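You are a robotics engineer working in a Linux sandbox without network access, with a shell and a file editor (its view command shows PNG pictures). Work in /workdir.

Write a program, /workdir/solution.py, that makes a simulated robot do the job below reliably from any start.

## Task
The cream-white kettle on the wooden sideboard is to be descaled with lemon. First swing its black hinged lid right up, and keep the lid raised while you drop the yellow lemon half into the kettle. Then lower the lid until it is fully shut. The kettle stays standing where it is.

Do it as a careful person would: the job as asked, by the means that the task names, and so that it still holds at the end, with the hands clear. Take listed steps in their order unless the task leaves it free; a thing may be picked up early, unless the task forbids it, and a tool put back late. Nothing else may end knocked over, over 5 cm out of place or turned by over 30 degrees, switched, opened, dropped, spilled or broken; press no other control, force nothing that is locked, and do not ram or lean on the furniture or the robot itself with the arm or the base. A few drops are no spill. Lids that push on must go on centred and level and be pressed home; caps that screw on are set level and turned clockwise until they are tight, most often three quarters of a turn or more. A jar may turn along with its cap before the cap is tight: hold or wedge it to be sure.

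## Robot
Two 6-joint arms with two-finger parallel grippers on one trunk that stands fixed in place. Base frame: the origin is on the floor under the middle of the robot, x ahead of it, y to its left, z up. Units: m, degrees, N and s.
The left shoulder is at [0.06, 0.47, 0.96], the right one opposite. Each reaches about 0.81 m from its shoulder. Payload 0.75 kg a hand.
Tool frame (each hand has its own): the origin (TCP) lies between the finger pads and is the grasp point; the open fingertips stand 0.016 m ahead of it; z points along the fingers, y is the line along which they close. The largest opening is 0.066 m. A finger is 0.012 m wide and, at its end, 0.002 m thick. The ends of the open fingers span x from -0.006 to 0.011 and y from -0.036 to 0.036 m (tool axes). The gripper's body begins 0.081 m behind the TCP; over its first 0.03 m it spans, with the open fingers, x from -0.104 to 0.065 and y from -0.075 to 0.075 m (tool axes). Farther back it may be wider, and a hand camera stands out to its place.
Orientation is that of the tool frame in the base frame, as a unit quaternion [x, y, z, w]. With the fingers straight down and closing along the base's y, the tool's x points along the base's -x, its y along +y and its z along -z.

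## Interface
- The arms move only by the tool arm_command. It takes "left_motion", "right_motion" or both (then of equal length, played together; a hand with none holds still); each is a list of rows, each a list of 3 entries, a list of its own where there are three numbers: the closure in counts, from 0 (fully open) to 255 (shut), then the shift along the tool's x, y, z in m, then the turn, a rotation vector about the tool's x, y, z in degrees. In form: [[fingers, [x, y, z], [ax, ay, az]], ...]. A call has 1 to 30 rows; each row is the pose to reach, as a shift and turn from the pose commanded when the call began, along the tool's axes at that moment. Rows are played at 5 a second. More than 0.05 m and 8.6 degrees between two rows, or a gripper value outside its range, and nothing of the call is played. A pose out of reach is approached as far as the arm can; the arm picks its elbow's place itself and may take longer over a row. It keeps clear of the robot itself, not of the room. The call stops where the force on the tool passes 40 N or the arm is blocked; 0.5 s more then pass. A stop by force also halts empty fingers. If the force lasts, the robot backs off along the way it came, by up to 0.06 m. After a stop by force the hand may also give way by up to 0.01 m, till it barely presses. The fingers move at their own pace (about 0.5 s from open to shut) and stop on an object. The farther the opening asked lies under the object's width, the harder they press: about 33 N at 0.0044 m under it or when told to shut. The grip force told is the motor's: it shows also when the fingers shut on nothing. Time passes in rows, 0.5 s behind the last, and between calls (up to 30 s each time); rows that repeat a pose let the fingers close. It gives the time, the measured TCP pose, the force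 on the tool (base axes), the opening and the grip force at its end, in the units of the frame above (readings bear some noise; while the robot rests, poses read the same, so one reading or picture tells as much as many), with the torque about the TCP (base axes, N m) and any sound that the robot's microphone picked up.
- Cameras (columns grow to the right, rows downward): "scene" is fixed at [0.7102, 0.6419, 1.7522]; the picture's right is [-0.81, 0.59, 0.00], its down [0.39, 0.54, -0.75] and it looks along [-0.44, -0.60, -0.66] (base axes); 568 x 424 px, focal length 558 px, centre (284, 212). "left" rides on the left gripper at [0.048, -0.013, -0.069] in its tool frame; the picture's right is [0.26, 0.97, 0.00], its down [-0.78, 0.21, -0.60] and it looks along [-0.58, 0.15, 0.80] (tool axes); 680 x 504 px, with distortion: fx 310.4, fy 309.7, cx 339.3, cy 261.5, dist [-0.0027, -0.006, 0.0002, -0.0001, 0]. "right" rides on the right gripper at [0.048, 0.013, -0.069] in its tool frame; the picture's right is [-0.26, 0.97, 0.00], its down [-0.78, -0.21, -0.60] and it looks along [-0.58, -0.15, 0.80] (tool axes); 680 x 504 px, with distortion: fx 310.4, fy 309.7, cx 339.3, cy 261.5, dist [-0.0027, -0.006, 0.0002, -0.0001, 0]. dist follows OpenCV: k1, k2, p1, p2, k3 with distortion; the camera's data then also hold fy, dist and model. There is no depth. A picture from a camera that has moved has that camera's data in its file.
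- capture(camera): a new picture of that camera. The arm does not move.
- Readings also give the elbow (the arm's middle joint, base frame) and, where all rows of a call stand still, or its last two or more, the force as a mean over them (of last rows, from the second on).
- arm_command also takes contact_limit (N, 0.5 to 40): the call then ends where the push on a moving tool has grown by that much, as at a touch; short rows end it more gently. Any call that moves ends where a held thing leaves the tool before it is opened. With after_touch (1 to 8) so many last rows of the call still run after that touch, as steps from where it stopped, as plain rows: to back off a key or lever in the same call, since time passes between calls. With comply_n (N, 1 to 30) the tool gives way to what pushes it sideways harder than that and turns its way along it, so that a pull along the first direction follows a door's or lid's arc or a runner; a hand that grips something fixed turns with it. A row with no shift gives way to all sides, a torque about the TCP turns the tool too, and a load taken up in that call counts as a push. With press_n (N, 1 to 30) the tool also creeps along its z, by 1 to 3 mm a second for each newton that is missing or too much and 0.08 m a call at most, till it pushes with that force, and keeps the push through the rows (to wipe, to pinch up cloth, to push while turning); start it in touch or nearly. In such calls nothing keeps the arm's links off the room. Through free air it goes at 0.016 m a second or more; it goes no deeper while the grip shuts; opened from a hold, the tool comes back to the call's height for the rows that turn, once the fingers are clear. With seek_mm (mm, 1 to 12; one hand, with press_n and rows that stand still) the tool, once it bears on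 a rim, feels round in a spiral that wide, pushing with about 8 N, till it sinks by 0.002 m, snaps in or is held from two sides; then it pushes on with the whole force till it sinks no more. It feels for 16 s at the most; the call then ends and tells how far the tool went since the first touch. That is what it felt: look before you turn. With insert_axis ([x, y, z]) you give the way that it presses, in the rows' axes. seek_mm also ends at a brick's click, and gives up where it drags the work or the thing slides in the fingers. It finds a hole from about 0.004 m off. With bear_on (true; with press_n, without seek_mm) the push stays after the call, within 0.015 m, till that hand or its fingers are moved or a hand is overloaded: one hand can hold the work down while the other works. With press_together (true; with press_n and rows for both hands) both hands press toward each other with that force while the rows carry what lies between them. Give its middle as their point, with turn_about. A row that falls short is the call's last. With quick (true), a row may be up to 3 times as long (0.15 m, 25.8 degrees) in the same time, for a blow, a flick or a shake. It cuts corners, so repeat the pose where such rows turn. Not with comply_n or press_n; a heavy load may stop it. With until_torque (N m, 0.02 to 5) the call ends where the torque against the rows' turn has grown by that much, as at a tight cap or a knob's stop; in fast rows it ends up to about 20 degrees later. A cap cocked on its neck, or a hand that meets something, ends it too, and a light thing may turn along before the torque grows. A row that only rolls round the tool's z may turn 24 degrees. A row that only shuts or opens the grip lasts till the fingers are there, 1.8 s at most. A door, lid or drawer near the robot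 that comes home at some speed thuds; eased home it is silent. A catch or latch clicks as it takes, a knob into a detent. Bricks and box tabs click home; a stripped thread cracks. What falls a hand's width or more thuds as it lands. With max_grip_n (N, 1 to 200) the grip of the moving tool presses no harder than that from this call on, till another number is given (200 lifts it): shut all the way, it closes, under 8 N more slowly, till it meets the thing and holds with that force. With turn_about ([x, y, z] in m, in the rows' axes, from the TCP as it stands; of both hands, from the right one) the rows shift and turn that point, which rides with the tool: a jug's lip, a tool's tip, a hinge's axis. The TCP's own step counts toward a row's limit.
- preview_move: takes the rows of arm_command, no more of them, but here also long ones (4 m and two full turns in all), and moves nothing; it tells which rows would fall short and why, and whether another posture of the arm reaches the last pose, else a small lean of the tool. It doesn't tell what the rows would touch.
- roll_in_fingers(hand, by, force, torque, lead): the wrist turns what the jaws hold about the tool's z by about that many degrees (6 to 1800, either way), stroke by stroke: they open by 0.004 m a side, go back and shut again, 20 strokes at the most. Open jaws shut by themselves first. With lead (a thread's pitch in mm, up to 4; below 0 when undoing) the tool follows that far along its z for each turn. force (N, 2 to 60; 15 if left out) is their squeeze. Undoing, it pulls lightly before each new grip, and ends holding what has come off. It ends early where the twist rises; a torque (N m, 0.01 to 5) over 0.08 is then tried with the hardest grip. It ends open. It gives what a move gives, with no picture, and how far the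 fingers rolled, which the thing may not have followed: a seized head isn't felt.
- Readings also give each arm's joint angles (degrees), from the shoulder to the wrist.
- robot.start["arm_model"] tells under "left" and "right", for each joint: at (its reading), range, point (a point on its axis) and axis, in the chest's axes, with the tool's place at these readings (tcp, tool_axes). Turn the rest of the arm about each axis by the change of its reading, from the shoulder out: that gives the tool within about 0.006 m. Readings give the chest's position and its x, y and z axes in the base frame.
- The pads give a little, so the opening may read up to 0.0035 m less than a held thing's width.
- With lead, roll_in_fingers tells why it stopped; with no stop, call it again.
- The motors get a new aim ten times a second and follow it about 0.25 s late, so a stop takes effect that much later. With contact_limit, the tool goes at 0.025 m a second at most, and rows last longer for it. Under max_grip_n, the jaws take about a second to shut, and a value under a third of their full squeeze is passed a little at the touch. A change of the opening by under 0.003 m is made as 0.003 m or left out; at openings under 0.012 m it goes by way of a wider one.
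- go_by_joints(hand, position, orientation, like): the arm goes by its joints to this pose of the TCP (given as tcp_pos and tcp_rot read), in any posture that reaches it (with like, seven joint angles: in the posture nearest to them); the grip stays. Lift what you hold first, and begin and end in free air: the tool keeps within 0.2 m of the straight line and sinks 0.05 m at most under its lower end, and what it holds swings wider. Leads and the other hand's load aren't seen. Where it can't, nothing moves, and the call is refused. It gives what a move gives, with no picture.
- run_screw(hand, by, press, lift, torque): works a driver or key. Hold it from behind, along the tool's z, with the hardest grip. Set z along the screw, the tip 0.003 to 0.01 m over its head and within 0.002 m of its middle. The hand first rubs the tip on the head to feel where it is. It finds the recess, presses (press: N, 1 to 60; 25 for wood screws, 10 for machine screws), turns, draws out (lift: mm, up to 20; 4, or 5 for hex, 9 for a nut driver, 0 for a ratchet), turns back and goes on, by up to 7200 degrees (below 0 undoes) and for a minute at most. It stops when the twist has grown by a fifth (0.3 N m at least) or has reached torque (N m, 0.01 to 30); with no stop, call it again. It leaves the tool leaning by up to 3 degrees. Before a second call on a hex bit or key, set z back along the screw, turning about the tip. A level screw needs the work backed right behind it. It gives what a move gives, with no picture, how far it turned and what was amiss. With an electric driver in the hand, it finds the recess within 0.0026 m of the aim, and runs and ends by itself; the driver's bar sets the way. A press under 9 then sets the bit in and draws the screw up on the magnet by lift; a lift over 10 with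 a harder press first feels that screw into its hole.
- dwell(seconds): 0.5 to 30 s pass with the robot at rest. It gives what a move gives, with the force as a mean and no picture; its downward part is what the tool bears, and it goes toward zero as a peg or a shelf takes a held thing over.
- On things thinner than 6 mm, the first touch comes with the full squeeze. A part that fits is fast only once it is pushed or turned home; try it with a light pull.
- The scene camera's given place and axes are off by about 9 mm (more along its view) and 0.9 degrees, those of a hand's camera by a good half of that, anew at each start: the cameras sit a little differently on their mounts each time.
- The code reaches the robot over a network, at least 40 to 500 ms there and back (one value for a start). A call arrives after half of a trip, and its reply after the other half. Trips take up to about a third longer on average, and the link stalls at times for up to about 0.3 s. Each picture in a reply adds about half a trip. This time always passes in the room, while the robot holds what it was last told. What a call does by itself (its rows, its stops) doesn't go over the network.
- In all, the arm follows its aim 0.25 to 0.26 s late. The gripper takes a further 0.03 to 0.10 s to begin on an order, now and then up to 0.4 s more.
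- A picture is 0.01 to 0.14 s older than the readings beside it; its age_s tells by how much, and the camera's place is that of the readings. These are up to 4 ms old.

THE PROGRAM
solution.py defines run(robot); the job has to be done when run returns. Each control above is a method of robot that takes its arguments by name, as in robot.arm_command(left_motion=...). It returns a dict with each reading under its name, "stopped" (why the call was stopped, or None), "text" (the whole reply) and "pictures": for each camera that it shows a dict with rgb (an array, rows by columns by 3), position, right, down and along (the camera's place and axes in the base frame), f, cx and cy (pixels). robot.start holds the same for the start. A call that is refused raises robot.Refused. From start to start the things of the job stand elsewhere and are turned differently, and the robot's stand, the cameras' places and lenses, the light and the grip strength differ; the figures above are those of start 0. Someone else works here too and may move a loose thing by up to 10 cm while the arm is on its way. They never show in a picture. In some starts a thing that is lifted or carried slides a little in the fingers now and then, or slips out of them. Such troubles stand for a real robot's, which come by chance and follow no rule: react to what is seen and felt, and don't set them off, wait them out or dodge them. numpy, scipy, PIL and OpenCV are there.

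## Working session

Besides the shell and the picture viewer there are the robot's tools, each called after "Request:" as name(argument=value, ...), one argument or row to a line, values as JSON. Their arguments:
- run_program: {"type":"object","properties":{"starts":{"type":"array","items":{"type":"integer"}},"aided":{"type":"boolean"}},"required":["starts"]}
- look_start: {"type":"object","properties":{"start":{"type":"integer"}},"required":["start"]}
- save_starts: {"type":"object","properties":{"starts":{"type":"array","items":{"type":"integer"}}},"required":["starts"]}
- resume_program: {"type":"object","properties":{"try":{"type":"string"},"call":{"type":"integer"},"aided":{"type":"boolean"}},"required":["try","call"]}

Start 0 reads:
time: 0.0
left_tcp_pos: [0.3003, 0.4699, 1.158]
left_tcp_rot: [-0.001, 1.0, 0.001, -0.003]
left_force: [-1.4, 0.0, -0.1]
left_ft_torque: [-0.03, 0.02, -0.01]
left_grip_width: 0.066
left_grasp_force: 0.0
left_joint angles: [0.1, -19.3, 0.0, 90.8, -0.1, 108.9, 0.1]
left_elbow: [0.0171, 0.4701, 1.2629]
right_tcp_pos: [0.3006, -0.4703, 1.158]
right_tcp_rot: [0.002, 1.0, -0.001, -0.003]
right_force: [0.6, 0.4, -0.5]
right_ft_torque: [0.03, -0.03, 0.01]
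right_grip_width: 0.066
right_grasp_force: 0.0
right_joint angles: [0.0, -19.2, 0.0, 90.7, -0.1, 108.9, 0.1]
right_elbow: [0.0178, -0.4701, 1.263]
chest position: [0.0, 0.0001, 0.96]
chest axes: [[1.0, 0.0, 0.0], [0.0, 1.0, 0.0], [0.0, 0.0, 1.0]]
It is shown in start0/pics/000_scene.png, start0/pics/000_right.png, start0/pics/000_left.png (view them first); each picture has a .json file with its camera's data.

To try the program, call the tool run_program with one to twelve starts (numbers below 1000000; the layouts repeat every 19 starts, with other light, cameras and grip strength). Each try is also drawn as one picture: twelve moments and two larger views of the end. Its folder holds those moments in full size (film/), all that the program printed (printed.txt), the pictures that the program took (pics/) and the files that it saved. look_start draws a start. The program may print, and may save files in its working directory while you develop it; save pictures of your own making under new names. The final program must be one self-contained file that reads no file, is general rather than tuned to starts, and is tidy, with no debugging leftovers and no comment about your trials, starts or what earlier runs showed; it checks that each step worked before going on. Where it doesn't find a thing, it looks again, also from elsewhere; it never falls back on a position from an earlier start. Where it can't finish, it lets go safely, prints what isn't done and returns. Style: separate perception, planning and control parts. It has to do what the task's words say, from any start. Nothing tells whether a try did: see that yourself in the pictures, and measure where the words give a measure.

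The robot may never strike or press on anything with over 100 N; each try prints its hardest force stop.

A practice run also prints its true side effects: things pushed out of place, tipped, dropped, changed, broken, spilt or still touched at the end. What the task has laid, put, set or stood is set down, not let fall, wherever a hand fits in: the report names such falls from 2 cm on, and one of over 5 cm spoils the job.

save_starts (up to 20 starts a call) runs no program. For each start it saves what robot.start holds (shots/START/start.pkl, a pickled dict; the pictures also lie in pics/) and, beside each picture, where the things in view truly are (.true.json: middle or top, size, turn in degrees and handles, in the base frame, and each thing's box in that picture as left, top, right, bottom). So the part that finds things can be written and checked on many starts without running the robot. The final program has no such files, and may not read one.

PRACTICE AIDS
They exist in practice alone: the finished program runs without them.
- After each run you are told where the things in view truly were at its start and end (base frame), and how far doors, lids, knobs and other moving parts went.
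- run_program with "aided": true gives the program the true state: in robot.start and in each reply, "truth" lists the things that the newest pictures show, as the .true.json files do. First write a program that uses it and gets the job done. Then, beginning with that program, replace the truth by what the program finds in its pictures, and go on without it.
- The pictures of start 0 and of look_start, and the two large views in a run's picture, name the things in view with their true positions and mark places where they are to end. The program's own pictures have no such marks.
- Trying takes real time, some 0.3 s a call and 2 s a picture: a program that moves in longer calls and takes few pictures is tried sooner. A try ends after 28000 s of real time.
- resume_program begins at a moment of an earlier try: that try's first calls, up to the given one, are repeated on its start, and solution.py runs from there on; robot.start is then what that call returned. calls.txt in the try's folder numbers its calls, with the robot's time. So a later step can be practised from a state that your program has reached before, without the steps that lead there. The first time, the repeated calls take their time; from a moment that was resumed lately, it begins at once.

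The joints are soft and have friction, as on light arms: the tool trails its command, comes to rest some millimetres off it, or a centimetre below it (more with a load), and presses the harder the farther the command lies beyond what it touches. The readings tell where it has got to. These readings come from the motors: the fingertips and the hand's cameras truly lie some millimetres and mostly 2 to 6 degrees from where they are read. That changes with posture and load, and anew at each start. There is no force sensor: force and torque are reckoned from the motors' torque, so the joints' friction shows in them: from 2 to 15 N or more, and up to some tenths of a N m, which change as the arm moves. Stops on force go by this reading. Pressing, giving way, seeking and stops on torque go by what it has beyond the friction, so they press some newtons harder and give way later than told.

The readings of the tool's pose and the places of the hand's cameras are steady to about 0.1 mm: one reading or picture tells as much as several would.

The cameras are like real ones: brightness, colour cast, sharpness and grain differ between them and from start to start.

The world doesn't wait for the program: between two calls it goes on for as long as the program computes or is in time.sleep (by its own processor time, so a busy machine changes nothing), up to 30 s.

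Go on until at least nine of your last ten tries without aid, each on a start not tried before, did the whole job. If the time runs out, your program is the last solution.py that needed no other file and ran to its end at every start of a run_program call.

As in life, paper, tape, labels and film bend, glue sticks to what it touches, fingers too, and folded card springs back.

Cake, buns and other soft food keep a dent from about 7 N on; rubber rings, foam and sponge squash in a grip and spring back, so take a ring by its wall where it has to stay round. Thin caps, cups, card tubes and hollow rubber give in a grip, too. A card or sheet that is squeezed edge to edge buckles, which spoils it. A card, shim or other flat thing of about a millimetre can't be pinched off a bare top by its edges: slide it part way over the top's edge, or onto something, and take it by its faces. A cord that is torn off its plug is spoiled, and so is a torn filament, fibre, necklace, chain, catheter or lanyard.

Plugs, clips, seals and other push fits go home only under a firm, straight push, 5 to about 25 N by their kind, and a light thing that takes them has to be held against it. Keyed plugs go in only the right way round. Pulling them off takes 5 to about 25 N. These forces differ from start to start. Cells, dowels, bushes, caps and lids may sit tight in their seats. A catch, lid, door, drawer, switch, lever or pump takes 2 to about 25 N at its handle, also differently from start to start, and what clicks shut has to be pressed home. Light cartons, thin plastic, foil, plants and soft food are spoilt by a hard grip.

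```bash
cd /workdir; ls -laR . | head -50; cat start0/pics/*.json; nproc; free -g; python3 -c "import cv2, scipy, numpy; print(cv2.__version__, scipy.__version__, numpy.__version__)"; pip list 2>/dev/null
```

```text
.:
total 16
drwxr-xr-x  4 agent agent 4096 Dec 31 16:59 .
drwxr-xr-x 22 root  root  4096 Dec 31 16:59 ..
drwxr-xr-x  2 agent agent 4096 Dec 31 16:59 pics
drwxr-xr-x  3 agent agent 4096 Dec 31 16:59 start0

./pics:
total 8
drwxr-xr-x 2 agent agent 4096 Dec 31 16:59 .
drwxr-xr-x 4 agent agent 4096 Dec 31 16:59 ..

./start0:
total 12
drwxr-xr-x 3 agent agent 4096 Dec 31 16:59 .
drwxr-xr-x 4 agent agent 4096 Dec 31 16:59 ..
drwxr-xr-x 2 agent agent 4096 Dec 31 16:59 pics

./start0/pics:
total 1216
drwxr-xr-x 2 agent agent   4096 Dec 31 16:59 .
drwxr-xr-x 3 agent agent   4096 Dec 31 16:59 ..
-rw-r--r-- 1 agent agent    275 Jan  1  1970 000_left.json
-rw-r--r-- 1 agent agent 408819 Jan  1  1970 000_left.png
-rw-r--r-- 1 agent agent    280 Jan  1  1970 000_right.json
-rw-r--r-- 1 agent agent 441783 Jan  1  1970 000_right.png
-rw-r--r-- 1 agent agent    197 Jan  1  1970 000_scene.json
-rw-r--r-- 1 agent agent 369656 Jan  1  1970 000_scene.png
{"position": [0.2527, 0.4573, 1.228], "right": [-0.2559, 0.9667, 0.0026], "down": [0.7795, 0.2047, 0.5919], "along": [0.5717, 0.1535, -0.806], "f": 310.4, "cx": 339.3, "cy": 261.5, "fy": 309.7, "dist": [-0.0027, -0.006, 0.0002, -0.0001, 0], "model": "radial", "age_s": 0.124}{"position": [0.2539, -0.4572, 1.2288], "right": [0.2606, 0.9654, -0.0032], "down": [0.7791, -0.2083, 0.5914], "along": [0.5702, -0.1566, -0.8064], "f": 310.4, "cx": 339.3, "cy": 261.5, "fy": 309.7, "dist": [-0.0027, -0.006, 0.0002, -0.0001, 0], "model": "radial", "age_s": 0.114}{"position": [0.7102, 0.6419, 1.7522], "right": [-0.8063, 0.5915, 0.0], "down":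 [0.3932, 0.5359, -0.7471], "along": [-0.4419, -0.6024, -0.6647], "f": 557.5, "cx": 284.0, "cy": 212.0, "age_s": 0.14}2
               total        used        free      shared  buff/cache   available
Mem:               3           0           3           0           0           3
Swap:              0           0           0
4.12.0 1.16.1 2.3.5
```

View /workdir/start0/pics/000_scene.png

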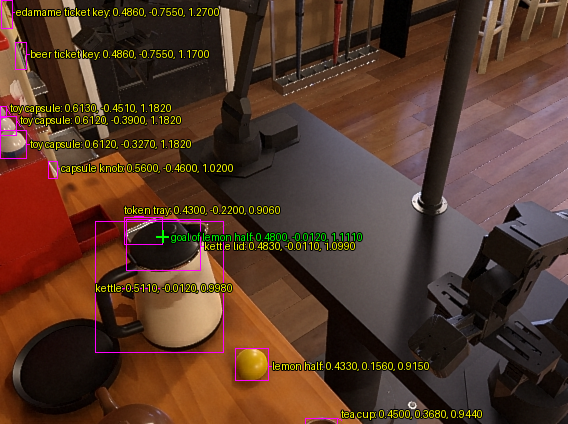

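View /workdir/start0/pics/000_right.png

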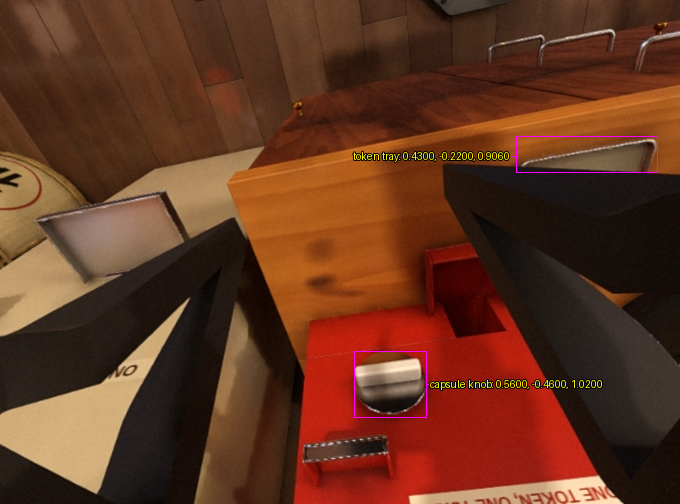

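View /workdir/start0/pics/000_left.png

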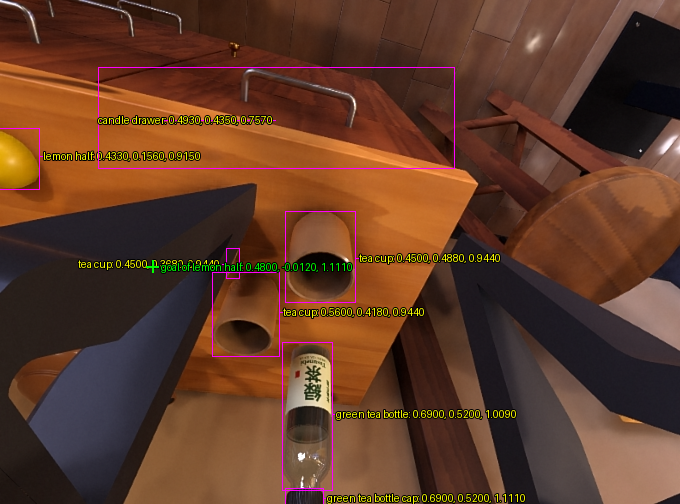

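Request:
save_starts(
  starts=[0,1,2,3,4,5,6,7,8,9,10,11,12,13,14,15,16,17,18],
)

```text
shots/0: start.pkl, pics/000_scene.true.json, pics/000_right.true.json, pics/000_left.true.json
shots/1: start.pkl, pics/000_scene.true.json, pics/000_right.true.json, pics/000_left.true.json
shots/2: start.pkl, pics/000_scene.true.json, pics/000_right.true.json, pics/000_left.true.json
shots/3: start.pkl, pics/000_scene.true.json, pics/000_right.true.json, pics/000_left.true.json
shots/4: start.pkl, pics/000_scene.true.json, pics/000_right.true.json, pics/000_left.true.json
shots/5: start.pkl, pics/000_scene.true.json, pics/000_right.true.json, pics/000_left.true.json
shots/6: start.pkl, pics/000_scene.true.json, pics/000_right.true.json, pics/000_left.true.json
shots/7: start.pkl, pics/000_scene.true.json, pics/000_right.true.json, pics/000_left.true.json
shots/8: start.pkl, pics/000_scene.true.json, pics/000_right.true.json, pics/000_left.true.json
shots/9: start.pkl, pics/000_scene.true.json, pics/000_right.true.json, pics/000_left.true.json
shots/10: start.pkl, pics/000_scene.true.json, pics/000_right.true.json, pics/000_left.true.json
shots/11: start.pkl, pics/000_scene.true.json, pics/000_right.true.json, pics/000_left.true.json
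shots/12: start.pkl, pics/000_scene.true.json, pics/000_right.true.json, pics/000_left.true.json
shots/13: start.pkl, pics/000_scene.true.json, pics/000_right.true.json, pics/000_left.true.json
shots/14: start.pkl, pics/000_scene.true.json, pics/000_right.true.json, pics/000_left.true.json
shots/15: start.pkl, pics/000_scene.true.json, pics/000_right.true.json, pics/000_left.true.json
shots/16: start.pkl, pics/000_scene.true.json, pics/000_right.true.json, pics/000_left.true.json
shots/17: start.pkl, pics/000_scene.true.json, pics/000_right.true.json, pics/000_left.true.json
shots/18: start.pkl, pics/000_scene.true.json, pics/000_right.true.json, pics/000_left.true.json
```

```bash
cd /workdir; ls shots/0/pics; cat shots/0/pics/*.true.json; python3 -c "
import pickle
d=pickle.load(open('shots/0/start.pkl','rb'))
for k,v in d.items():
    if k=='pictures':
        for c,p in v.items(): print(c,{a:(b.shape if hasattr(b,'shape') and b.ndim>1 else b) for a,b in p.items()})
    else: print(k,':',v)
"
```

```text
000_left.json
000_left.png
000_left.true.json
000_right.json
000_right.png
000_right.true.json
000_scene.json
000_scene.png
000_scene.true.json
{"time_s": 0.0, "things": [{"name": "kettle lid", "centre": [0.483, -0.011, 1.099], "handles": [[0.467, -0.012, 1.122]], "moves": "turns", "axis": [0.0, 1.0, 0.0], "pivot": [0.542, -0.012, 1.099], "now": -0.0, "shut_open": [0.0, 82.0]}, {"name": "lemon half", "centre": [0.433, 0.156, 0.915], "size": [0.058, 0.058, 0.03], "yaw": -135.0, "tilt": 0, "foot_top_z": [0.9, 0.93], "box": [-20, 128, 39, 189]}, {"name": "kettle", "centre": [0.511, -0.012, 0.998], "size": [0.219, 0.156, 0.196], "yaw": 0.0, "tilt": 0, "foot_top_z": [0.9, 1.096], "handles": [[0.605, -0.012, 1.013]]}, {"name": "tea cup", "centre": [0.45, 0.488, 0.944], "size":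 [0.07, 0.07, 0.088], "yaw": 0.0, "tilt": 0, "foot_top_z": [0.9, 0.988], "box": [285, 211, 355, 302]}, {"name": "tea cup", "centre": [0.45, 0.368, 0.944], "size": [0.07, 0.07, 0.088], "yaw": 5.0, "tilt": 0, "foot_top_z": [0.9, 0.988], "box": [226, 248, 239, 278]}, {"name": "capsule knob", "centre": [0.56, -0.46, 1.02], "handles": [[0.55, -0.46, 1.02]], "moves": "turns", "axis": [1.0, 0.0, 0.0], "pivot": [0.57, -0.46, 1.02], "now": -0.0, "shut_open": [0.0, 360.0]}, {"name": "toy capsule", "centre": [0.613, -0.451, 1.182], "size": [0.048, 0.048, 0.045], "yaw": -1.0, "tilt": 0, "foot_top_z": [1.16, 1.205]}, {"name": "toy capsule", "centre": [0.612, -0.39, 1.182], "size": [0.048, 0.048, 0.045], "yaw": 0.0, "tilt": 0, "foot_top_z": [1.16, 1.205]}, {"name": "beer ticket key", "centre": [0.486, -0.755, 1.17], "handles": [[0.482, -0.755, 1.17]], "moves": "slides", "axis": [1.0, 0.0, 0.0], "now": -0.0, "shut_open": [0.0, 0.004]}, {"name": "toy capsule", "centre": [0.612, -0.327, 1.182], "size": [0.048, 0.048, 0.045], "yaw": 7.0, "tilt": 0, "foot_top_z": [1.16, 1.205]}, {"name": "tea cup", "centre": [0.56, 0.418, 0.944], "size": [0.07, 0.07, 0.088], "yaw": 0.0, "tilt": 0, "foot_top_z": [0.9, 0.988], "box": [212, 272, 279, 356]}, {"name": "edamame ticket key", "centre": [0.486, -0.755, 1.27], "handles": [[0.482, -0.755, 1.27]], "moves": "slides", "axis": [1.0, 0.0, 0.0], "now": -0.0, "shut_open": [0.0, 0.004]}, {"name": "token tray", "centre": [0.43, -0.22, 0.906], "size": [0.09, 0.14, 0.012], "yaw": 0.0, "tilt": 0, "foot_top_z": [0.9, 0.912]}, {"name": "green tea bottle cap", "centre": [0.69, 0.52, 1.111], "size": [0.042, 0.042, 0.02], "yaw": -90.0, "tilt": 0, "foot_top_z": [1.101, 1.121], "box": [285, 488, 323, 520]}, {"name": "green tea bottle", "centre": [0.69, 0.52, 1.009], "size":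 [0.064, 0.064, 0.218], "yaw": -90.0, "tilt": 0, "foot_top_z": [0.9, 1.118], "box": [282, 342, 332, 490]}, {"name": "candle drawer", "centre": [0.493, 0.435, 0.757], "handles": [[0.317, 0.435, 0.776]], "moves": "slides", "axis": [-1.0, 0.0, 0.0], "now": 0.0, "shut_open": [0.0, 0.32], "box": [98, 67, 454, 168]}]}{"time_s": 0.0, "things": [{"name": "kettle lid", "centre": [0.483, -0.011, 1.099], "handles": [[0.467, -0.012, 1.122]], "moves": "turns", "axis": [0.0, 1.0, 0.0], "pivot": [0.542, -0.012, 1.099], "now": -0.0, "shut_open": [0.0, 82.0]}, {"name": "lemon half", "centre": [0.433, 0.156, 0.915], "size": [0.058, 0.058, 0.03], "yaw": -135.0, "tilt": 0, "foot_top_z": [0.9, 0.93]}, {"name": "kettle", "centre": [0.511, -0.012, 0.998], "size": [0.219, 0.156, 0.196], "yaw": 0.0, "tilt": 0, "foot_top_z": [0.9, 1.096], "handles": [[0.605, -0.012, 1.013]]}, {"name": "tea cup", "centre": [0.45, 0.488, 0.944], "size": [0.07, 0.07, 0.088], "yaw": 0.0, "tilt": 0, "foot_top_z": [0.9, 0.988]}, {"name": "tea cup", "centre": [0.45, 0.368, 0.944], "size": [0.07, 0.07, 0.088], "yaw": 5.0, "tilt": 0, "foot_top_z": [0.9, 0.988]}, {"name": "capsule knob", "centre": [0.56, -0.46, 1.02], "handles": [[0.55, -0.46, 1.02]], "moves": "turns", "axis": [1.0, 0.0, 0.0], "pivot": [0.57, -0.46, 1.02], "now": -0.0, "shut_open": [0.0, 360.0], "box": [354, 351, 426, 417]}, {"name": "toy capsule", "centre": [0.613, -0.451, 1.182], "size": [0.048, 0.048, 0.045], "yaw": -1.0, "tilt": 0, "foot_top_z": [1.16, 1.205]}, {"name": "toy capsule", "centre": [0.612, -0.39, 1.182], "size": [0.048, 0.048, 0.045], "yaw": 0.0, "tilt": 0, "foot_top_z": [1.16, 1.205]}, {"name": "beer ticket key", "centre": [0.486, -0.755, 1.17], "handles": [[0.482, -0.755, 1.17]], "moves": "slides", "axis": [1.0, 0.0, 0.0], "now": -0.0, "shut_open":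 [0.0, 0.004]}, {"name": "toy capsule", "centre": [0.612, -0.327, 1.182], "size": [0.048, 0.048, 0.045], "yaw": 7.0, "tilt": 0, "foot_top_z": [1.16, 1.205]}, {"name": "tea cup", "centre": [0.56, 0.418, 0.944], "size": [0.07, 0.07, 0.088], "yaw": 0.0, "tilt": 0, "foot_top_z": [0.9, 0.988]}, {"name": "edamame ticket key", "centre": [0.486, -0.755, 1.27], "handles": [[0.482, -0.755, 1.27]], "moves": "slides", "axis": [1.0, 0.0, 0.0], "now": -0.0, "shut_open": [0.0, 0.004]}, {"name": "token tray", "centre": [0.43, -0.22, 0.906], "size": [0.09, 0.14, 0.012], "yaw": 0.0, "tilt": 0, "foot_top_z": [0.9, 0.912], "box": [516, 136, 657, 172]}, {"name": "green tea bottle cap", "centre": [0.69, 0.52, 1.111], "size": [0.042, 0.042, 0.02], "yaw": -90.0, "tilt": 0, "foot_top_z": [1.101, 1.121]}, {"name": "green tea bottle", "centre": [0.69, 0.52, 1.009], "size": [0.064, 0.064, 0.218], "yaw": -90.0, "tilt": 0, "foot_top_z": [0.9, 1.118]}, {"name": "candle drawer", "centre": [0.493, 0.435, 0.757], "handles": [[0.317, 0.435, 0.776]], "moves": "slides", "axis": [-1.0, 0.0, 0.0], "now": 0.0, "shut_open": [0.0, 0.32]}]}{"time_s": 0.0, "things": [{"name": "kettle lid", "centre": [0.483, -0.011, 1.099], "handles": [[0.467, -0.012, 1.122]], "moves": "turns", "axis": [0.0, 1.0, 0.0], "pivot": [0.542, -0.012, 1.099], "now": -0.0, "shut_open": [0.0, 82.0], "box": [126, 219, 200, 270]}, {"name": "lemon half", "centre": [0.433, 0.156, 0.915], "size": [0.058, 0.058, 0.03], "yaw": -135.0, "tilt": 0, "foot_top_z": [0.9, 0.93], "box": [235, 348, 268, 380]}, {"name": "kettle", "centre": [0.511, -0.012, 0.998], "size": [0.219, 0.156, 0.196], "yaw": 0.0, "tilt": 0, "foot_top_z": [0.9, 1.096], "handles": [[0.605, -0.012, 1.013]], "box": [95, 221, 223, 352]}, {"name": "tea cup", "centre": [0.45, 0.488, 0.944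], "size": [0.07, 0.07, 0.088], "yaw": 0.0, "tilt": 0, "foot_top_z": [0.9, 0.988]}, {"name": "tea cup", "centre": [0.45, 0.368, 0.944], "size": [0.07, 0.07, 0.088], "yaw": 5.0, "tilt": 0, "foot_top_z": [0.9, 0.988], "box": [305, 418, 337, 424]}, {"name": "capsule knob", "centre": [0.56, -0.46, 1.02], "handles": [[0.55, -0.46, 1.02]], "moves": "turns", "axis": [1.0, 0.0, 0.0], "pivot": [0.57, -0.46, 1.02], "now": -0.0, "shut_open": [0.0, 360.0], "box": [48, 161, 57, 178]}, {"name": "toy capsule", "centre": [0.613, -0.451, 1.182], "size": [0.048, 0.048, 0.045], "yaw": -1.0, "tilt": 0, "foot_top_z": [1.16, 1.205], "box": [0, 106, 6, 117]}, {"name": "toy capsule", "centre": [0.612, -0.39, 1.182], "size": [0.048, 0.048, 0.045], "yaw": 0.0, "tilt": 0, "foot_top_z": [1.16, 1.205], "box": [0, 116, 16, 135]}, {"name": "beer ticket key", "centre": [0.486, -0.755, 1.17], "handles": [[0.482, -0.755, 1.17]], "moves": "slides", "axis": [1.0, 0.0, 0.0], "now": -0.0, "shut_open": [0.0, 0.004], "box": [15, 42, 26, 69]}, {"name": "toy capsule", "centre": [0.612, -0.327, 1.182], "size": [0.048, 0.048, 0.045], "yaw": 7.0, "tilt": 0, "foot_top_z": [1.16, 1.205], "box": [0, 130, 26, 158]}, {"name": "tea cup", "centre": [0.56, 0.418, 0.944], "size": [0.07, 0.07, 0.088], "yaw": 0.0, "tilt": 0, "foot_top_z": [0.9, 0.988]}, {"name": "edamame ticket key", "centre": [0.486, -0.755, 1.27], "handles": [[0.482, -0.755, 1.27]], "moves": "slides", "axis": [1.0, 0.0, 0.0], "now": -0.0, "shut_open": [0.0, 0.004], "box": [1, 0, 12, 28]}, {"name": "token tray", "centre": [0.43, -0.22, 0.906], "size": [0.09, 0.14, 0.012], "yaw": 0.0, "tilt": 0, "foot_top_z": [0.9, 0.912], "box": [124, 217, 162, 244]}, {"name": "green tea bottle cap", "centre": [0.69, 0.52, 1.111], "size": [0.042, 0.042, 0.02], "yaw": -90.0,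 "tilt": 0, "foot_top_z": [1.101, 1.121]}, {"name": "green tea bottle", "centre": [0.69, 0.52, 1.009], "size": [0.064, 0.064, 0.218], "yaw": -90.0, "tilt": 0, "foot_top_z": [0.9, 1.118]}, {"name": "candle drawer", "centre": [0.493, 0.435, 0.757], "handles": [[0.317, 0.435, 0.776]], "moves": "slides", "axis": [-1.0, 0.0, 0.0], "now": 0.0, "shut_open": [0.0, 0.32]}]}stopped : None
text : time: 0.0
left_tcp_pos: [0.3003, 0.4699, 1.158]
left_tcp_rot: [-0.001, 1.0, 0.001, -0.003]
left_force: [-1.4, 0.0, -0.1]
left_ft_torque: [-0.03, 0.02, -0.01]
left_grip_width: 0.066
left_grasp_force: 0.0
left_joint angles: [0.1, -19.3, 0.0, 90.8, -0.1, 108.9, 0.1]
left_elbow: [0.0171, 0.4701, 1.2629]
right_tcp_pos: [0.3006, -0.4703, 1.158]
right_tcp_rot: [0.002, 1.0, -0.001, -0.003]
right_force: [0.6, 0.4, -0.5]
right_ft_torque: [0.03, -0.03, 0.01]
right_grip_width: 0.066
right_grasp_force: 0.0
right_joint angles: [0.0, -19.2, 0.0, 90.7, -0.1, 108.9, 0.1]
right_elbow: [0.0178, -0.4701, 1.263]
chest position: [0.0, 0.0001, 0.96]
chest axes: [[1.0, 0.0, 0.0], [0.0, 1.0, 0.0], [0.0, 0.0, 1.0]]
time : 0.0
left_tcp_pos : [0.3003, 0.4699, 1.158]
left_tcp_rot : [-0.001, 1.0, 0.001, -0.003]
left_force : [-1.4, 0.0, -0.1]
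left_ft_torque : [-0.03, 0.02, -0.01]
left_grip_width : 0.066
left_grasp_force : 0.0
left_joint angles : [0.1, -19.3, 0.0, 90.8, -0.1, 108.9, 0.1]
left_elbow : [0.0171, 0.4701, 1.2629]
right_tcp_pos : [0.3006, -0.4703, 1.158]
right_tcp_rot : [0.002, 1.0, -0.001, -0.003]
right_force : [0.6, 0.4, -0.5]
right_ft_torque : [0.03, -0.03, 0.01]
right_grip_width : 0.066
right_grasp_force : 0.0
right_joint angles : [0.0, -19.2, 0.0, 90.7, -0.1, 108.9, 0.1]
right_elbow : [0.0178, -0.4701, 1.263]
chest position : [0.0, 0.0001, 0.96]
chest axes : [[1.0, 0.0, 0.0], [0.0, 1.0, 0.0], [0.0, 0.0, 1.0]]
scene {'position': array([0.7102, 0.6419, 1.7522]), 'right': array([-0.8063,  0.5915,  0.    ]), 'down': array([ 0.3932,  0.5359, -0.7471]), 'along': array([-0.4419, -0.6024, -0.6647]), 'f': 557.5, 'cx': 284.0, 'cy': 212.0, 'age_s': 0.14, 'rgb': (424, 568, 3)}
right {'position': array([ 0.2539, -0.4572,  1.2288]), 'right': array([ 0.2606,  0.9654, -0.0032]), 'down': array([ 0.7791, -0.2083,  0.5914]), 'along': array([ 0.5702, -0.1566, -0.8064]), 'f': 310.4, 'cx': 339.3, 'cy': 261.5, 'fy': 309.7, 'dist': array([-0.0027, -0.006 ,  0.0002, -0.0001,  0.    ]), 'model': 'radial', 'age_s': 0.114, 'rgb': (504, 680, 3)}
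left {'position': array([0.2527, 0.4573, 1.228 ]), 'right': array([-0.2559,  0.9667,  0.0026]), 'down': array([0.7795, 0.2047, 0.5919]), 'along': array([ 0.5717,  0.1535, -0.806 ]), 'f': 310.4, 'cx': 339.3, 'cy': 261.5, 'fy': 309.7, 'dist': array([-0.0027, -0.006 ,  0.0002, -0.0001,  0.    ]), 'model': 'radial', 'age_s': 0.124, 'rgb': (504, 680, 3)}
arm_model : {'left': {'at': [0.08, -19.28, 0.0, 90.83, -0.09, 108.88, 0.09], 'range': [[-175.0, 175.0], [-104.0, 70.0], [0.0, 0.0], [2.0, 178.0], [-175.0, 175.0], [-105.0, 126.0], [-175.0, 175.0]], 'point': [[0.06, 0.47, -0.0481], [0.06, 0.47, 0.0], [0.06, 0.47, 0.0], [0.0172, 0.4701, 0.3028], [0.2069, 0.4698, 0.3661], [0.3018, 0.4697, 0.3977], [0.301, 0.4698, 0.293]], 'axis': [[0.0, 0.0, -1.0], [0.0014, 1.0, 0.0], [0.0, 0.0, 0.0], [0.0014, 1.0, 0.0], [-0.9486, 0.0013, -0.3163], [0.0009, 1.0, 0.0015], [0.0077, -0.0015, 1.0]], 'slides': [False, False, False, False, False, False, False], 'tcp': [0.3003, 0.47, 0.198], 'tool_axes': [[-1.0, -0.0016, 0.0069], [-0.0015, 1.0, 0.0015], [-0.0069, 0.0015, -1.0]]}, 'right': {'at': [-0.02, -19.18, 0.0, 90.72, -0.07, 108.94, 0.1], 'range': [[-175.0, 175.0], [-104.0, 70.0], [0.0, 0.0], [2.0, 178.0], [-175.0, 175.0], [-105.0, 126.0], [-175.0, 175.0]], 'point': [[0.06, -0.47, -0.048], [0.06, -0.47, 0.0], [0.06, -0.47, 0.0], [0.0177, -0.47, 0.3029], [0.2074, -0.47, 0.3662], [0.3023, -0.4701, 0.3979], [0.3014, -0.4702, 0.2932]], 'axis': [[0.0, 0.0, 1.0], [0.0003, 1.0, 0.0], [0.0, 0.0, 0.0], [0.0003, 1.0, 0.0], [0.9485, -0.0003, 0.3166], [0.0007, 1.0, -0.0012], [-0.0085, -0.0012, -1.0]], 'slides': [False, False, False, False, False, False, False], 'tcp': [0.3006, -0.4703, 0.1982], 'tool_axes': [[-1.0, 0.0033, 0.0077], [0.0033, 1.0, -0.0012], [-0.0077, -0.0012, -1.0]]}}
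```

```bash
cd /workdir; cat > /tmp/mont.py <<'E'
import pickle,cv2,numpy as np
ims=[]
for s in range(19):
    d=pickle.load(open(f'shots/{s}/start.pkl','rb'))
    im=d['pictures']['scene']['rgb'][:,:,::-1].copy()
    cv2.putText(im,str(s),(500,30),0,1,(0,255,0),2)
    ims.append(im)
ims.append(ims[0]*0)
for k in range(0,20,9):
    sub=ims[k:k+9]
    while len(sub)<9: sub.append(ims[0]*0)
    cv2.imwrite(f'/tmp/m{k//9}.png',np.vstack([np.hstack(sub[i:i+3]) for i in (0,3,6)]))
E
python3 /tmp/mont.py
```

```text
(no output)
```

View /tmp/m0.png

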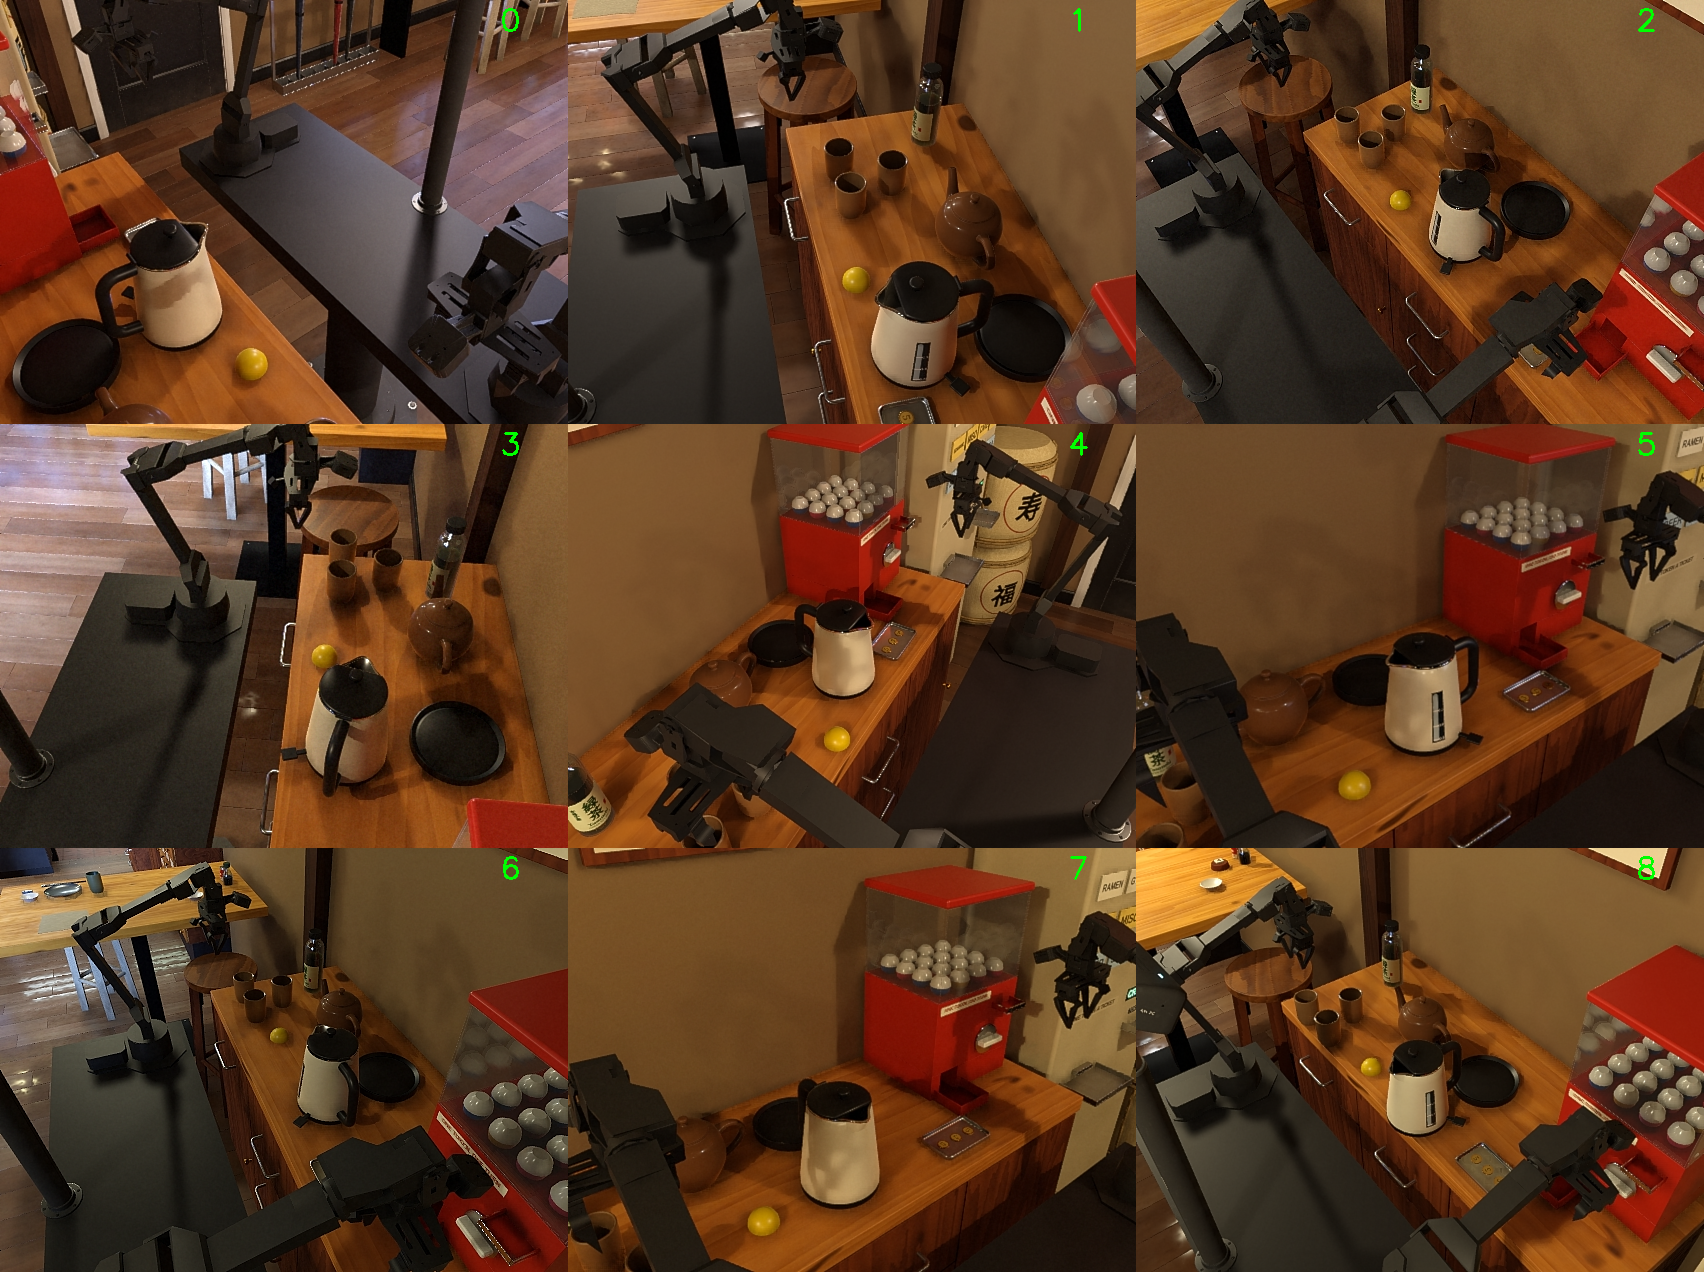

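View /tmp/m1.png

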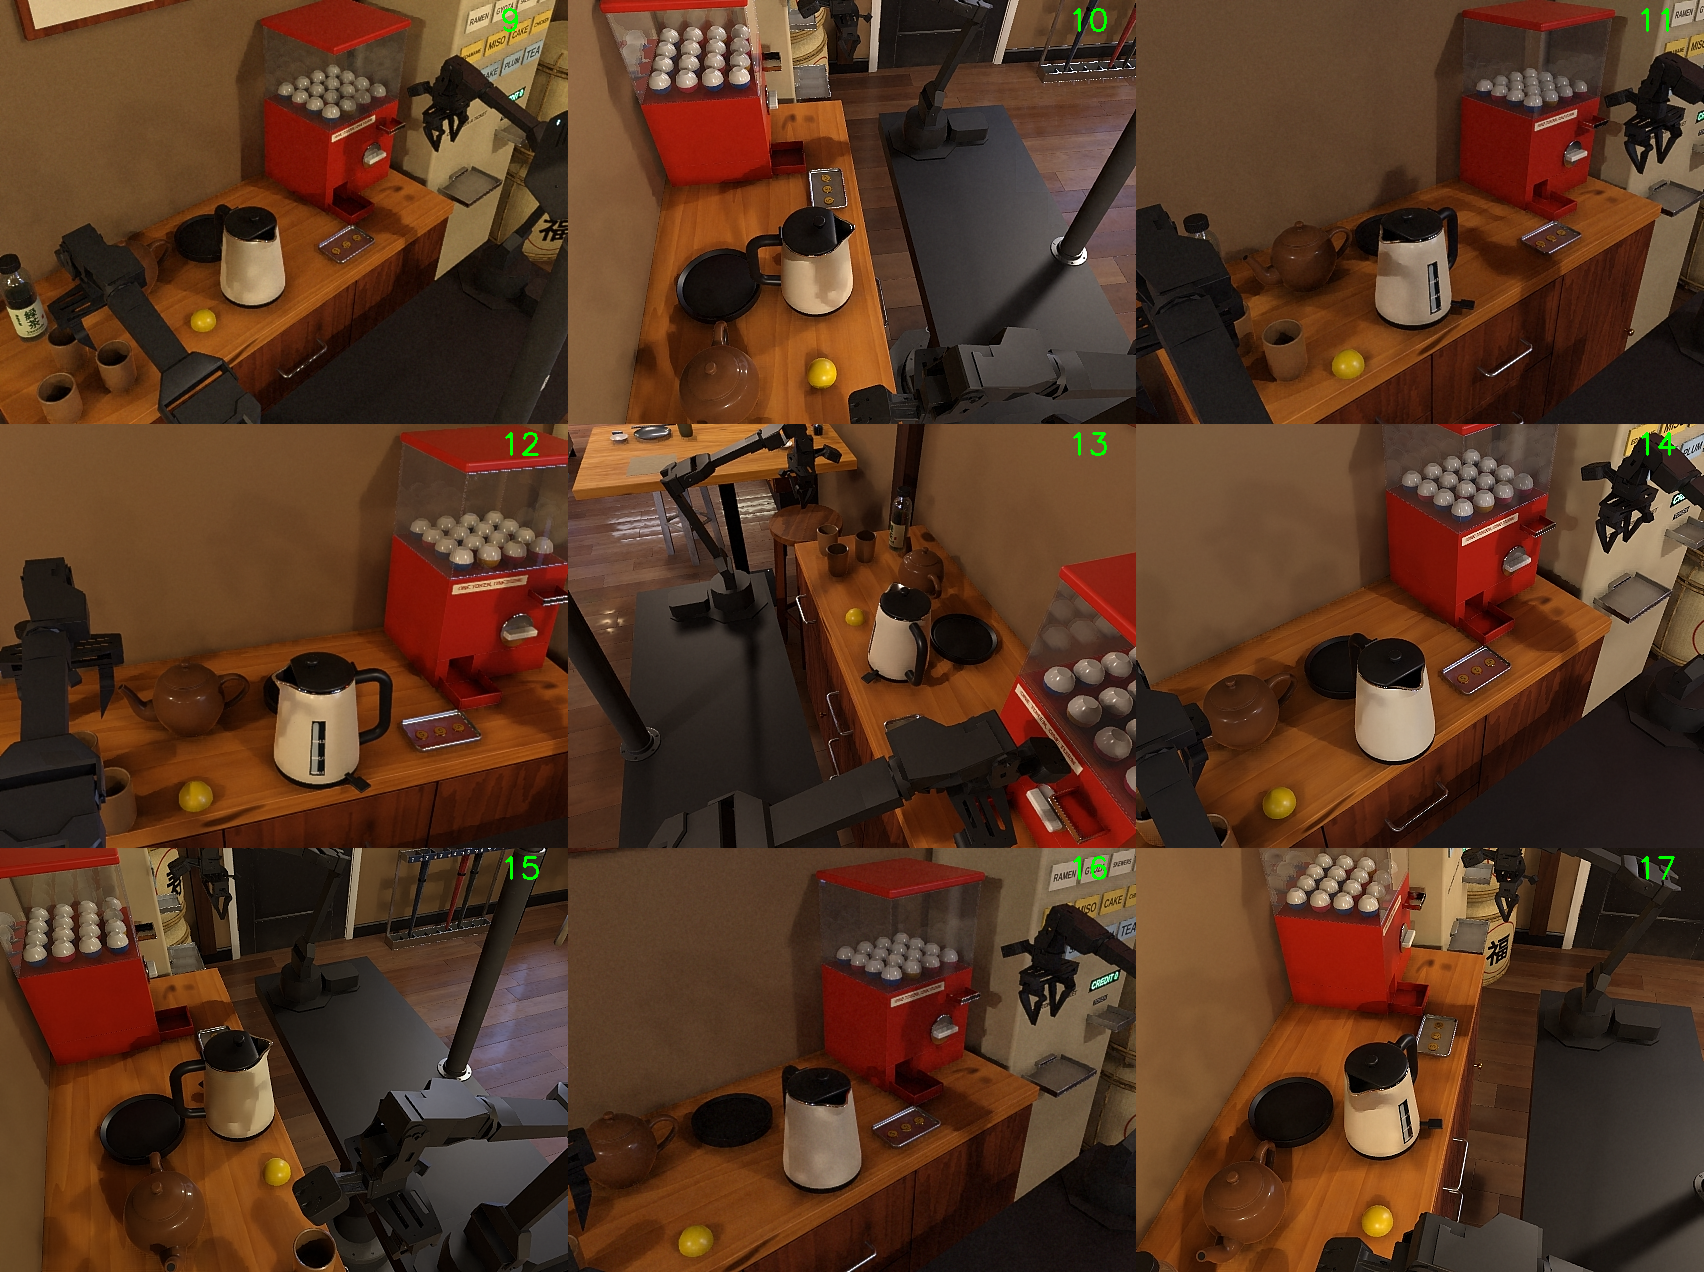

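```bash
cd /workdir; cat > /tmp/tab.py <<'E'
import pickle,json,numpy as np,sys
for s in range(19):
    t=json.load(open(f'shots/{s}/pics/000_scene.true.json'))['things']
    d=pickle.load(open(f'shots/{s}/start.pkl','rb'))
    g=lambda n:[x for x in t if x['name']==n]
    k=g('kettle')[0];l=g('kettle lid')[0];m=g('lemon half')[0]
    print(s,'K',k['centre'],k['yaw'],k['size'],'knob',l['handles'],'piv',l['pivot'],l['shut_open'],'| lem',m['centre'],m['size'],m['tilt'],'| tray',[x['centre'] for x in g('token tray')], 'cups',[x['centre'][:2] for x in g('tea cup')])
    print('     cam',d['pictures']['scene']['position'],d['pictures']['scene']['f'],d['pictures']['scene']['rgb'].shape,d['pictures']['left']['f'],d['pictures']['left']['rgb'].shape,d['left_tcp_pos'],d['right_tcp_pos'],d['chest position'])
names=set()
for s in range(19):
    t=json.load(open(f'shots/{s}/pics/000_scene.true.json'))['things']
    names|={x['name'] for x in t}
print(names)
E
python3 /tmp/tab.py
```

```text
0 K [0.511, -0.012, 0.998] 0.0 [0.219, 0.156, 0.196] knob [[0.467, -0.012, 1.122]] piv [0.542, -0.012, 1.099] [0.0, 82.0] | lem [0.433, 0.156, 0.915] [0.058, 0.058, 0.03] 0 | tray [[0.43, -0.22, 0.906]] cups [[0.45, 0.488], [0.45, 0.368], [0.56, 0.418]]
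     cam [0.7102 0.6419 1.7522] 557.5 (424, 568, 3) 310.4 (504, 680, 3) [0.3003, 0.4699, 1.158] [0.3006, -0.4703, 1.158] [0.0, 0.0001, 0.96]
1 K [0.461, -0.057, 0.998] 0.0 [0.219, 0.156, 0.196] knob [[0.417, -0.057, 1.122]] piv [0.492, -0.057, 1.099] [0.0, 82.0] | lem [0.365, 0.123, 0.915] [0.058, 0.058, 0.03] 0 | tray [] cups [[0.4, 0.443], [0.4, 0.323], [0.51, 0.373]]
     cam [ 0.1869 -0.5578  1.8739] 582.5 (424, 568, 3) 310.4 (504, 680, 3) [0.3004, 0.4707, 1.1585] [0.3006, -0.4699, 1.1582] [-0.0001, -0.0, 0.96]
2 K [0.482, -0.101, 0.998] -87.0 [0.219, 0.156, 0.196] knob [[0.479, -0.057, 1.122]] piv [0.484, -0.131, 1.099] [0.0, 82.0] | lem [0.429, 0.116, 0.915] [0.058, 0.058, 0.03] 0 | tray [[0.43, -0.37, 0.906]] cups [[0.45, 0.4], [0.45, 0.28], [0.56, 0.33]]
     cam [-0.1165 -0.6827  2.1113] 582.5 (424, 568, 3) 310.4 (504, 680, 3) [0.3004, 0.4705, 1.1579] [0.3005, -0.4701, 1.1587] [0.0001, 0.0001, 0.9599]
3 K [0.417, 0.031, 0.998] -104.0 [0.219, 0.156, 0.196] knob [[0.428, 0.074, 1.122]] piv [0.41, 0.002, 1.099] [0.0, 82.0] | lem [0.373, 0.294, 0.915] [0.058, 0.058, 0.03] 0 | tray [] cups [[0.4, 0.497], [0.4, 0.617], [0.51, 0.547]]
     cam [ 0.3755 -0.5501  1.8917] 582.5 (424, 568, 3) 310.4 (504, 680, 3) [0.3004, 0.4708, 1.1581] [0.3004, -0.4703, 1.1581] [0.0001, 0.0, 0.9598]
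4 K [0.461, -0.037, 0.998] 0.0 [0.219, 0.156, 0.196] knob [[0.417, -0.037, 1.122]] piv [0.492, -0.037, 1.099] [0.0, 82.0] | lem [0.343, 0.139, 0.915] [0.058, 0.058, 0.03] 0 | tray [] cups [[0.4, 0.463], [0.4, 0.343], [0.51, 0.393]]
     cam [0.0159 0.6523 1.7176] 444.5 (424, 568, 3) 310.4 (504, 680, 3) [0.3005, 0.4701, 1.1577] [0.3009, -0.4704, 1.1585] [-0.0, -0.0, 0.96]
5 K [0.434, -0.022, 0.998] -94.0 [0.219, 0.156, 0.196] knob [[0.437, 0.022, 1.122]] piv [0.432, -0.052, 1.099] [0.0, 82.0] | lem [0.39, 0.203, 0.915] [0.058, 0.058, 0.03] 0 | tray [[0.38, -0.27, 0.906]] cups [[0.4, 0.521], [0.4, 0.401], [0.51, 0.451]]
     cam [-0.2337  0.5391  1.6387] 549.7 (424, 568, 3) 310.4 (504, 680, 3) [0.3001, 0.4699, 1.1579] [0.3002, -0.47, 1.1582] [-0.0002, 0.0002, 0.96]
6 K [0.456, -0.024, 0.998] -92.0 [0.219, 0.156, 0.196] knob [[0.457, 0.02, 1.122]] piv [0.455, -0.054, 1.099] [0.0, 82.0] | lem [0.436, 0.308, 0.915] [0.058, 0.058, 0.03] 0 | tray [] cups [[0.4, 0.432], [0.4, 0.552], [0.51, 0.482]]
     cam [ 0.082  -0.6772  1.7076] 433.1 (424, 568, 3) 310.4 (504, 680, 3) [0.3001, 0.47, 1.1577] [0.3003, -0.4702, 1.1588] [-0.0, -0.0001, 0.96]
7 K [0.461, 0.063, 0.998] 0.0 [0.219, 0.156, 0.196] knob [[0.417, 0.063, 1.122]] piv [0.492, 0.063, 1.099] [0.0, 82.0] | lem [0.427, 0.239, 0.915] [0.058, 0.058, 0.03] 0 | tray [] cups [[0.4, 0.443], [0.4, 0.563], [0.51, 0.493]]
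     cam [-0.2159  0.5246  1.6362] 533.1 (424, 568, 3) 310.4 (504, 680, 3) [0.3006, 0.4696, 1.1579] [0.3004, -0.4697, 1.1585] [0.0001, -0.0001, 0.96]
8 K [0.389, 0.02, 0.998] 0.0 [0.219, 0.156, 0.196] knob [[0.345, 0.02, 1.122]] piv [0.42, 0.02, 1.099] [0.0, 82.0] | lem [0.358, 0.229, 0.915] [0.058, 0.058, 0.03] 0 | tray [] cups [[0.328, 0.52], [0.328, 0.4], [0.438, 0.45]]
     cam [-0.24   -0.7671  2.0076] 582.5 (424, 568, 3) 310.4 (504, 680, 3) [0.3001, 0.4706, 1.1577] [0.3006, -0.4703, 1.158] [-0.0001, -0.0001, 0.9599]
9 K [0.461, 0.061, 0.998] 0.0 [0.219, 0.156, 0.196] knob [[0.417, 0.061, 1.122]] piv [0.492, 0.061, 1.099] [0.0, 82.0] | lem [0.416, 0.22, 0.915] [0.058, 0.058, 0.03] 0 | tray [] cups [[0.4, 0.441], [0.4, 0.561], [0.51, 0.491]]
     cam [-0.3697  0.697   1.9156] 582.5 (424, 568, 3) 310.4 (504, 680, 3) [0.3006, 0.4702, 1.1579] [0.3005, -0.4696, 1.1585] [-0.0, 0.0, 0.9599]
10 K [0.461, 0.065, 0.998] 0.0 [0.219, 0.156, 0.196] knob [[0.417, 0.065, 1.122]] piv [0.492, 0.065, 1.099] [0.0, 82.0] | lem [0.438, 0.265, 0.915] [0.058, 0.058, 0.03] 0 | tray [] cups [[0.4, 0.445], [0.4, 0.565], [0.51, 0.495]]
     cam [0.4343 0.6415 1.8179] 487.9 (424, 568, 3) 310.4 (504, 680, 3) [0.3003, 0.47, 1.1581] [0.3006, -0.4699, 1.158] [-0.0, 0.0002, 0.9601]
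11 K [0.503, -0.032, 0.998] -81.0 [0.219, 0.156, 0.196] knob [[0.496, 0.012, 1.122]] piv [0.507, -0.062, 1.099] [0.0, 82.0] | lem [0.439, 0.195, 0.915] [0.058, 0.058, 0.03] 0 | tray [[0.48, -0.42, 0.906]] cups [[0.5, 0.401], [0.5, 0.281], [0.61, 0.331]]
     cam [-0.2054  0.532   1.6198] 532.7 (424, 568, 3) 310.4 (504, 680, 3) [0.3002, 0.4702, 1.1577] [0.3004, -0.47, 1.1587] [0.0, 0.0, 0.96]
12 K [0.374, 0.057, 0.998] -96.0 [0.219, 0.156, 0.196] knob [[0.378, 0.101, 1.122]] piv [0.37, 0.027, 1.099] [0.0, 82.0] | lem [0.342, 0.318, 0.915] [0.058, 0.058, 0.03] 0 | tray [] cups [[0.328, 0.45], [0.328, 0.57], [0.438, 0.5]]
     cam [-0.3887  0.3713  1.6533] 582.5 (424, 568, 3) 310.4 (504, 680, 3) [0.3002, 0.47, 1.1578] [0.3006, -0.4697, 1.1583] [0.0001, 0.0, 0.96]
13 K [0.44, -0.006, 0.998] -93.0 [0.219, 0.156, 0.196] knob [[0.443, 0.038, 1.122]] piv [0.439, -0.036, 1.099] [0.0, 82.0] | lem [0.386, 0.211, 0.915] [0.058, 0.058, 0.03] 0 | tray [] cups [[0.4, 0.445], [0.4, 0.565], [0.51, 0.495]]
     cam [ 0.0917 -0.6711  1.7281] 427.0 (424, 568, 3) 310.4 (504, 680, 3) [0.3005, 0.4697, 1.1578] [0.3005, -0.4704, 1.1584] [0.0002, 0.0003, 0.9602]
14 K [0.389, 0.07, 0.998] 0.0 [0.219, 0.156, 0.196] knob [[0.345, 0.07, 1.122]] piv [0.42, 0.07, 1.099] [0.0, 82.0] | lem [0.361, 0.325, 0.915] [0.058, 0.058, 0.03] 0 | tray [] cups [[0.328, 0.45], [0.328, 0.57], [0.438, 0.5]]
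     cam [-0.2125  0.4576  1.7621] 555.2 (424, 568, 3) 310.4 (504, 680, 3) [0.3005, 0.4699, 1.1589] [0.3004, -0.4705, 1.1583] [-0.0001, 0.0, 0.96]
15 K [0.416, 0.02, 0.998] 0.0 [0.219, 0.156, 0.196] knob [[0.372, 0.02, 1.122]] piv [0.447, 0.02, 1.099] [0.0, 82.0] | lem [0.354, 0.193, 0.915] [0.058, 0.058, 0.03] 0 | tray [] cups [[0.355, 0.52], [0.355, 0.4], [0.465, 0.45]]
     cam [0.5013 0.7028 1.7201] 470.1 (424, 568, 3) 310.4 (504, 680, 3) [0.3003, 0.4696, 1.1582] [0.3003, -0.4702, 1.1584] [-0.0001, 0.0, 0.96]
16 K [0.472, -0.003, 0.998] -1.0 [0.219, 0.156, 0.196] knob [[0.428, -0.002, 1.122]] piv [0.502, -0.004, 1.099] [0.0, 82.0] | lem [0.416, 0.28, 0.915] [0.058, 0.058, 0.03] 0 | tray [] cups [[0.45, 0.475], [0.45, 0.595], [0.56, 0.525]]
     cam [-0.2653  0.4678  1.6206] 531.0 (424, 568, 3) 310.4 (504, 680, 3) [0.3007, 0.4702, 1.1582] [0.3003, -0.4705, 1.1587] [-0.0001, 0.0004, 0.9601]
17 K [0.477, 0.004, 0.998] -109.0 [0.219, 0.156, 0.196] knob [[0.491, 0.046, 1.122]] piv [0.467, -0.024, 1.099] [0.0, 82.0] | lem [0.443, 0.239, 0.915] [0.058, 0.058, 0.03] 0 | tray [[0.43, -0.27, 0.906]] cups [[0.45, 0.434], [0.45, 0.554], [0.56, 0.484]]
     cam [0.2609 0.6643 1.7873] 523.7 (424, 568, 3) 310.4 (504, 680, 3) [0.3001, 0.4706, 1.158] [0.3002, -0.4701, 1.1584] [-0.0002, -0.0002, 0.96]
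18 K [0.419, -0.03, 0.998] -89.0 [0.219, 0.156, 0.196] knob [[0.419, 0.014, 1.122]] piv [0.42, -0.06, 1.099] [0.0, 82.0] | lem [0.33, 0.171, 0.915] [0.058, 0.058, 0.03] 0 | tray [[0.38, -0.42, 0.906]] cups [[0.4, 0.411], [0.4, 0.291], [0.51, 0.341]]
     cam [ 0.6245 -0.4048  1.9081] 582.5 (424, 568, 3) 310.4 (504, 680, 3) [0.3005, 0.4703, 1.1577] [0.3006, -0.4703, 1.1581] [-0.0, -0.0, 0.9598]
{'kettle', 'kettle lid', 'teapot lid', 'toy capsule', 'green tea bottle', 'beer ticket key', 'edamame ticket key', 'capsule knob', 'lemon half', 'candle drawer', 'green tea bottle cap', 'tea cup', 'brass token', 'token tray'}
```

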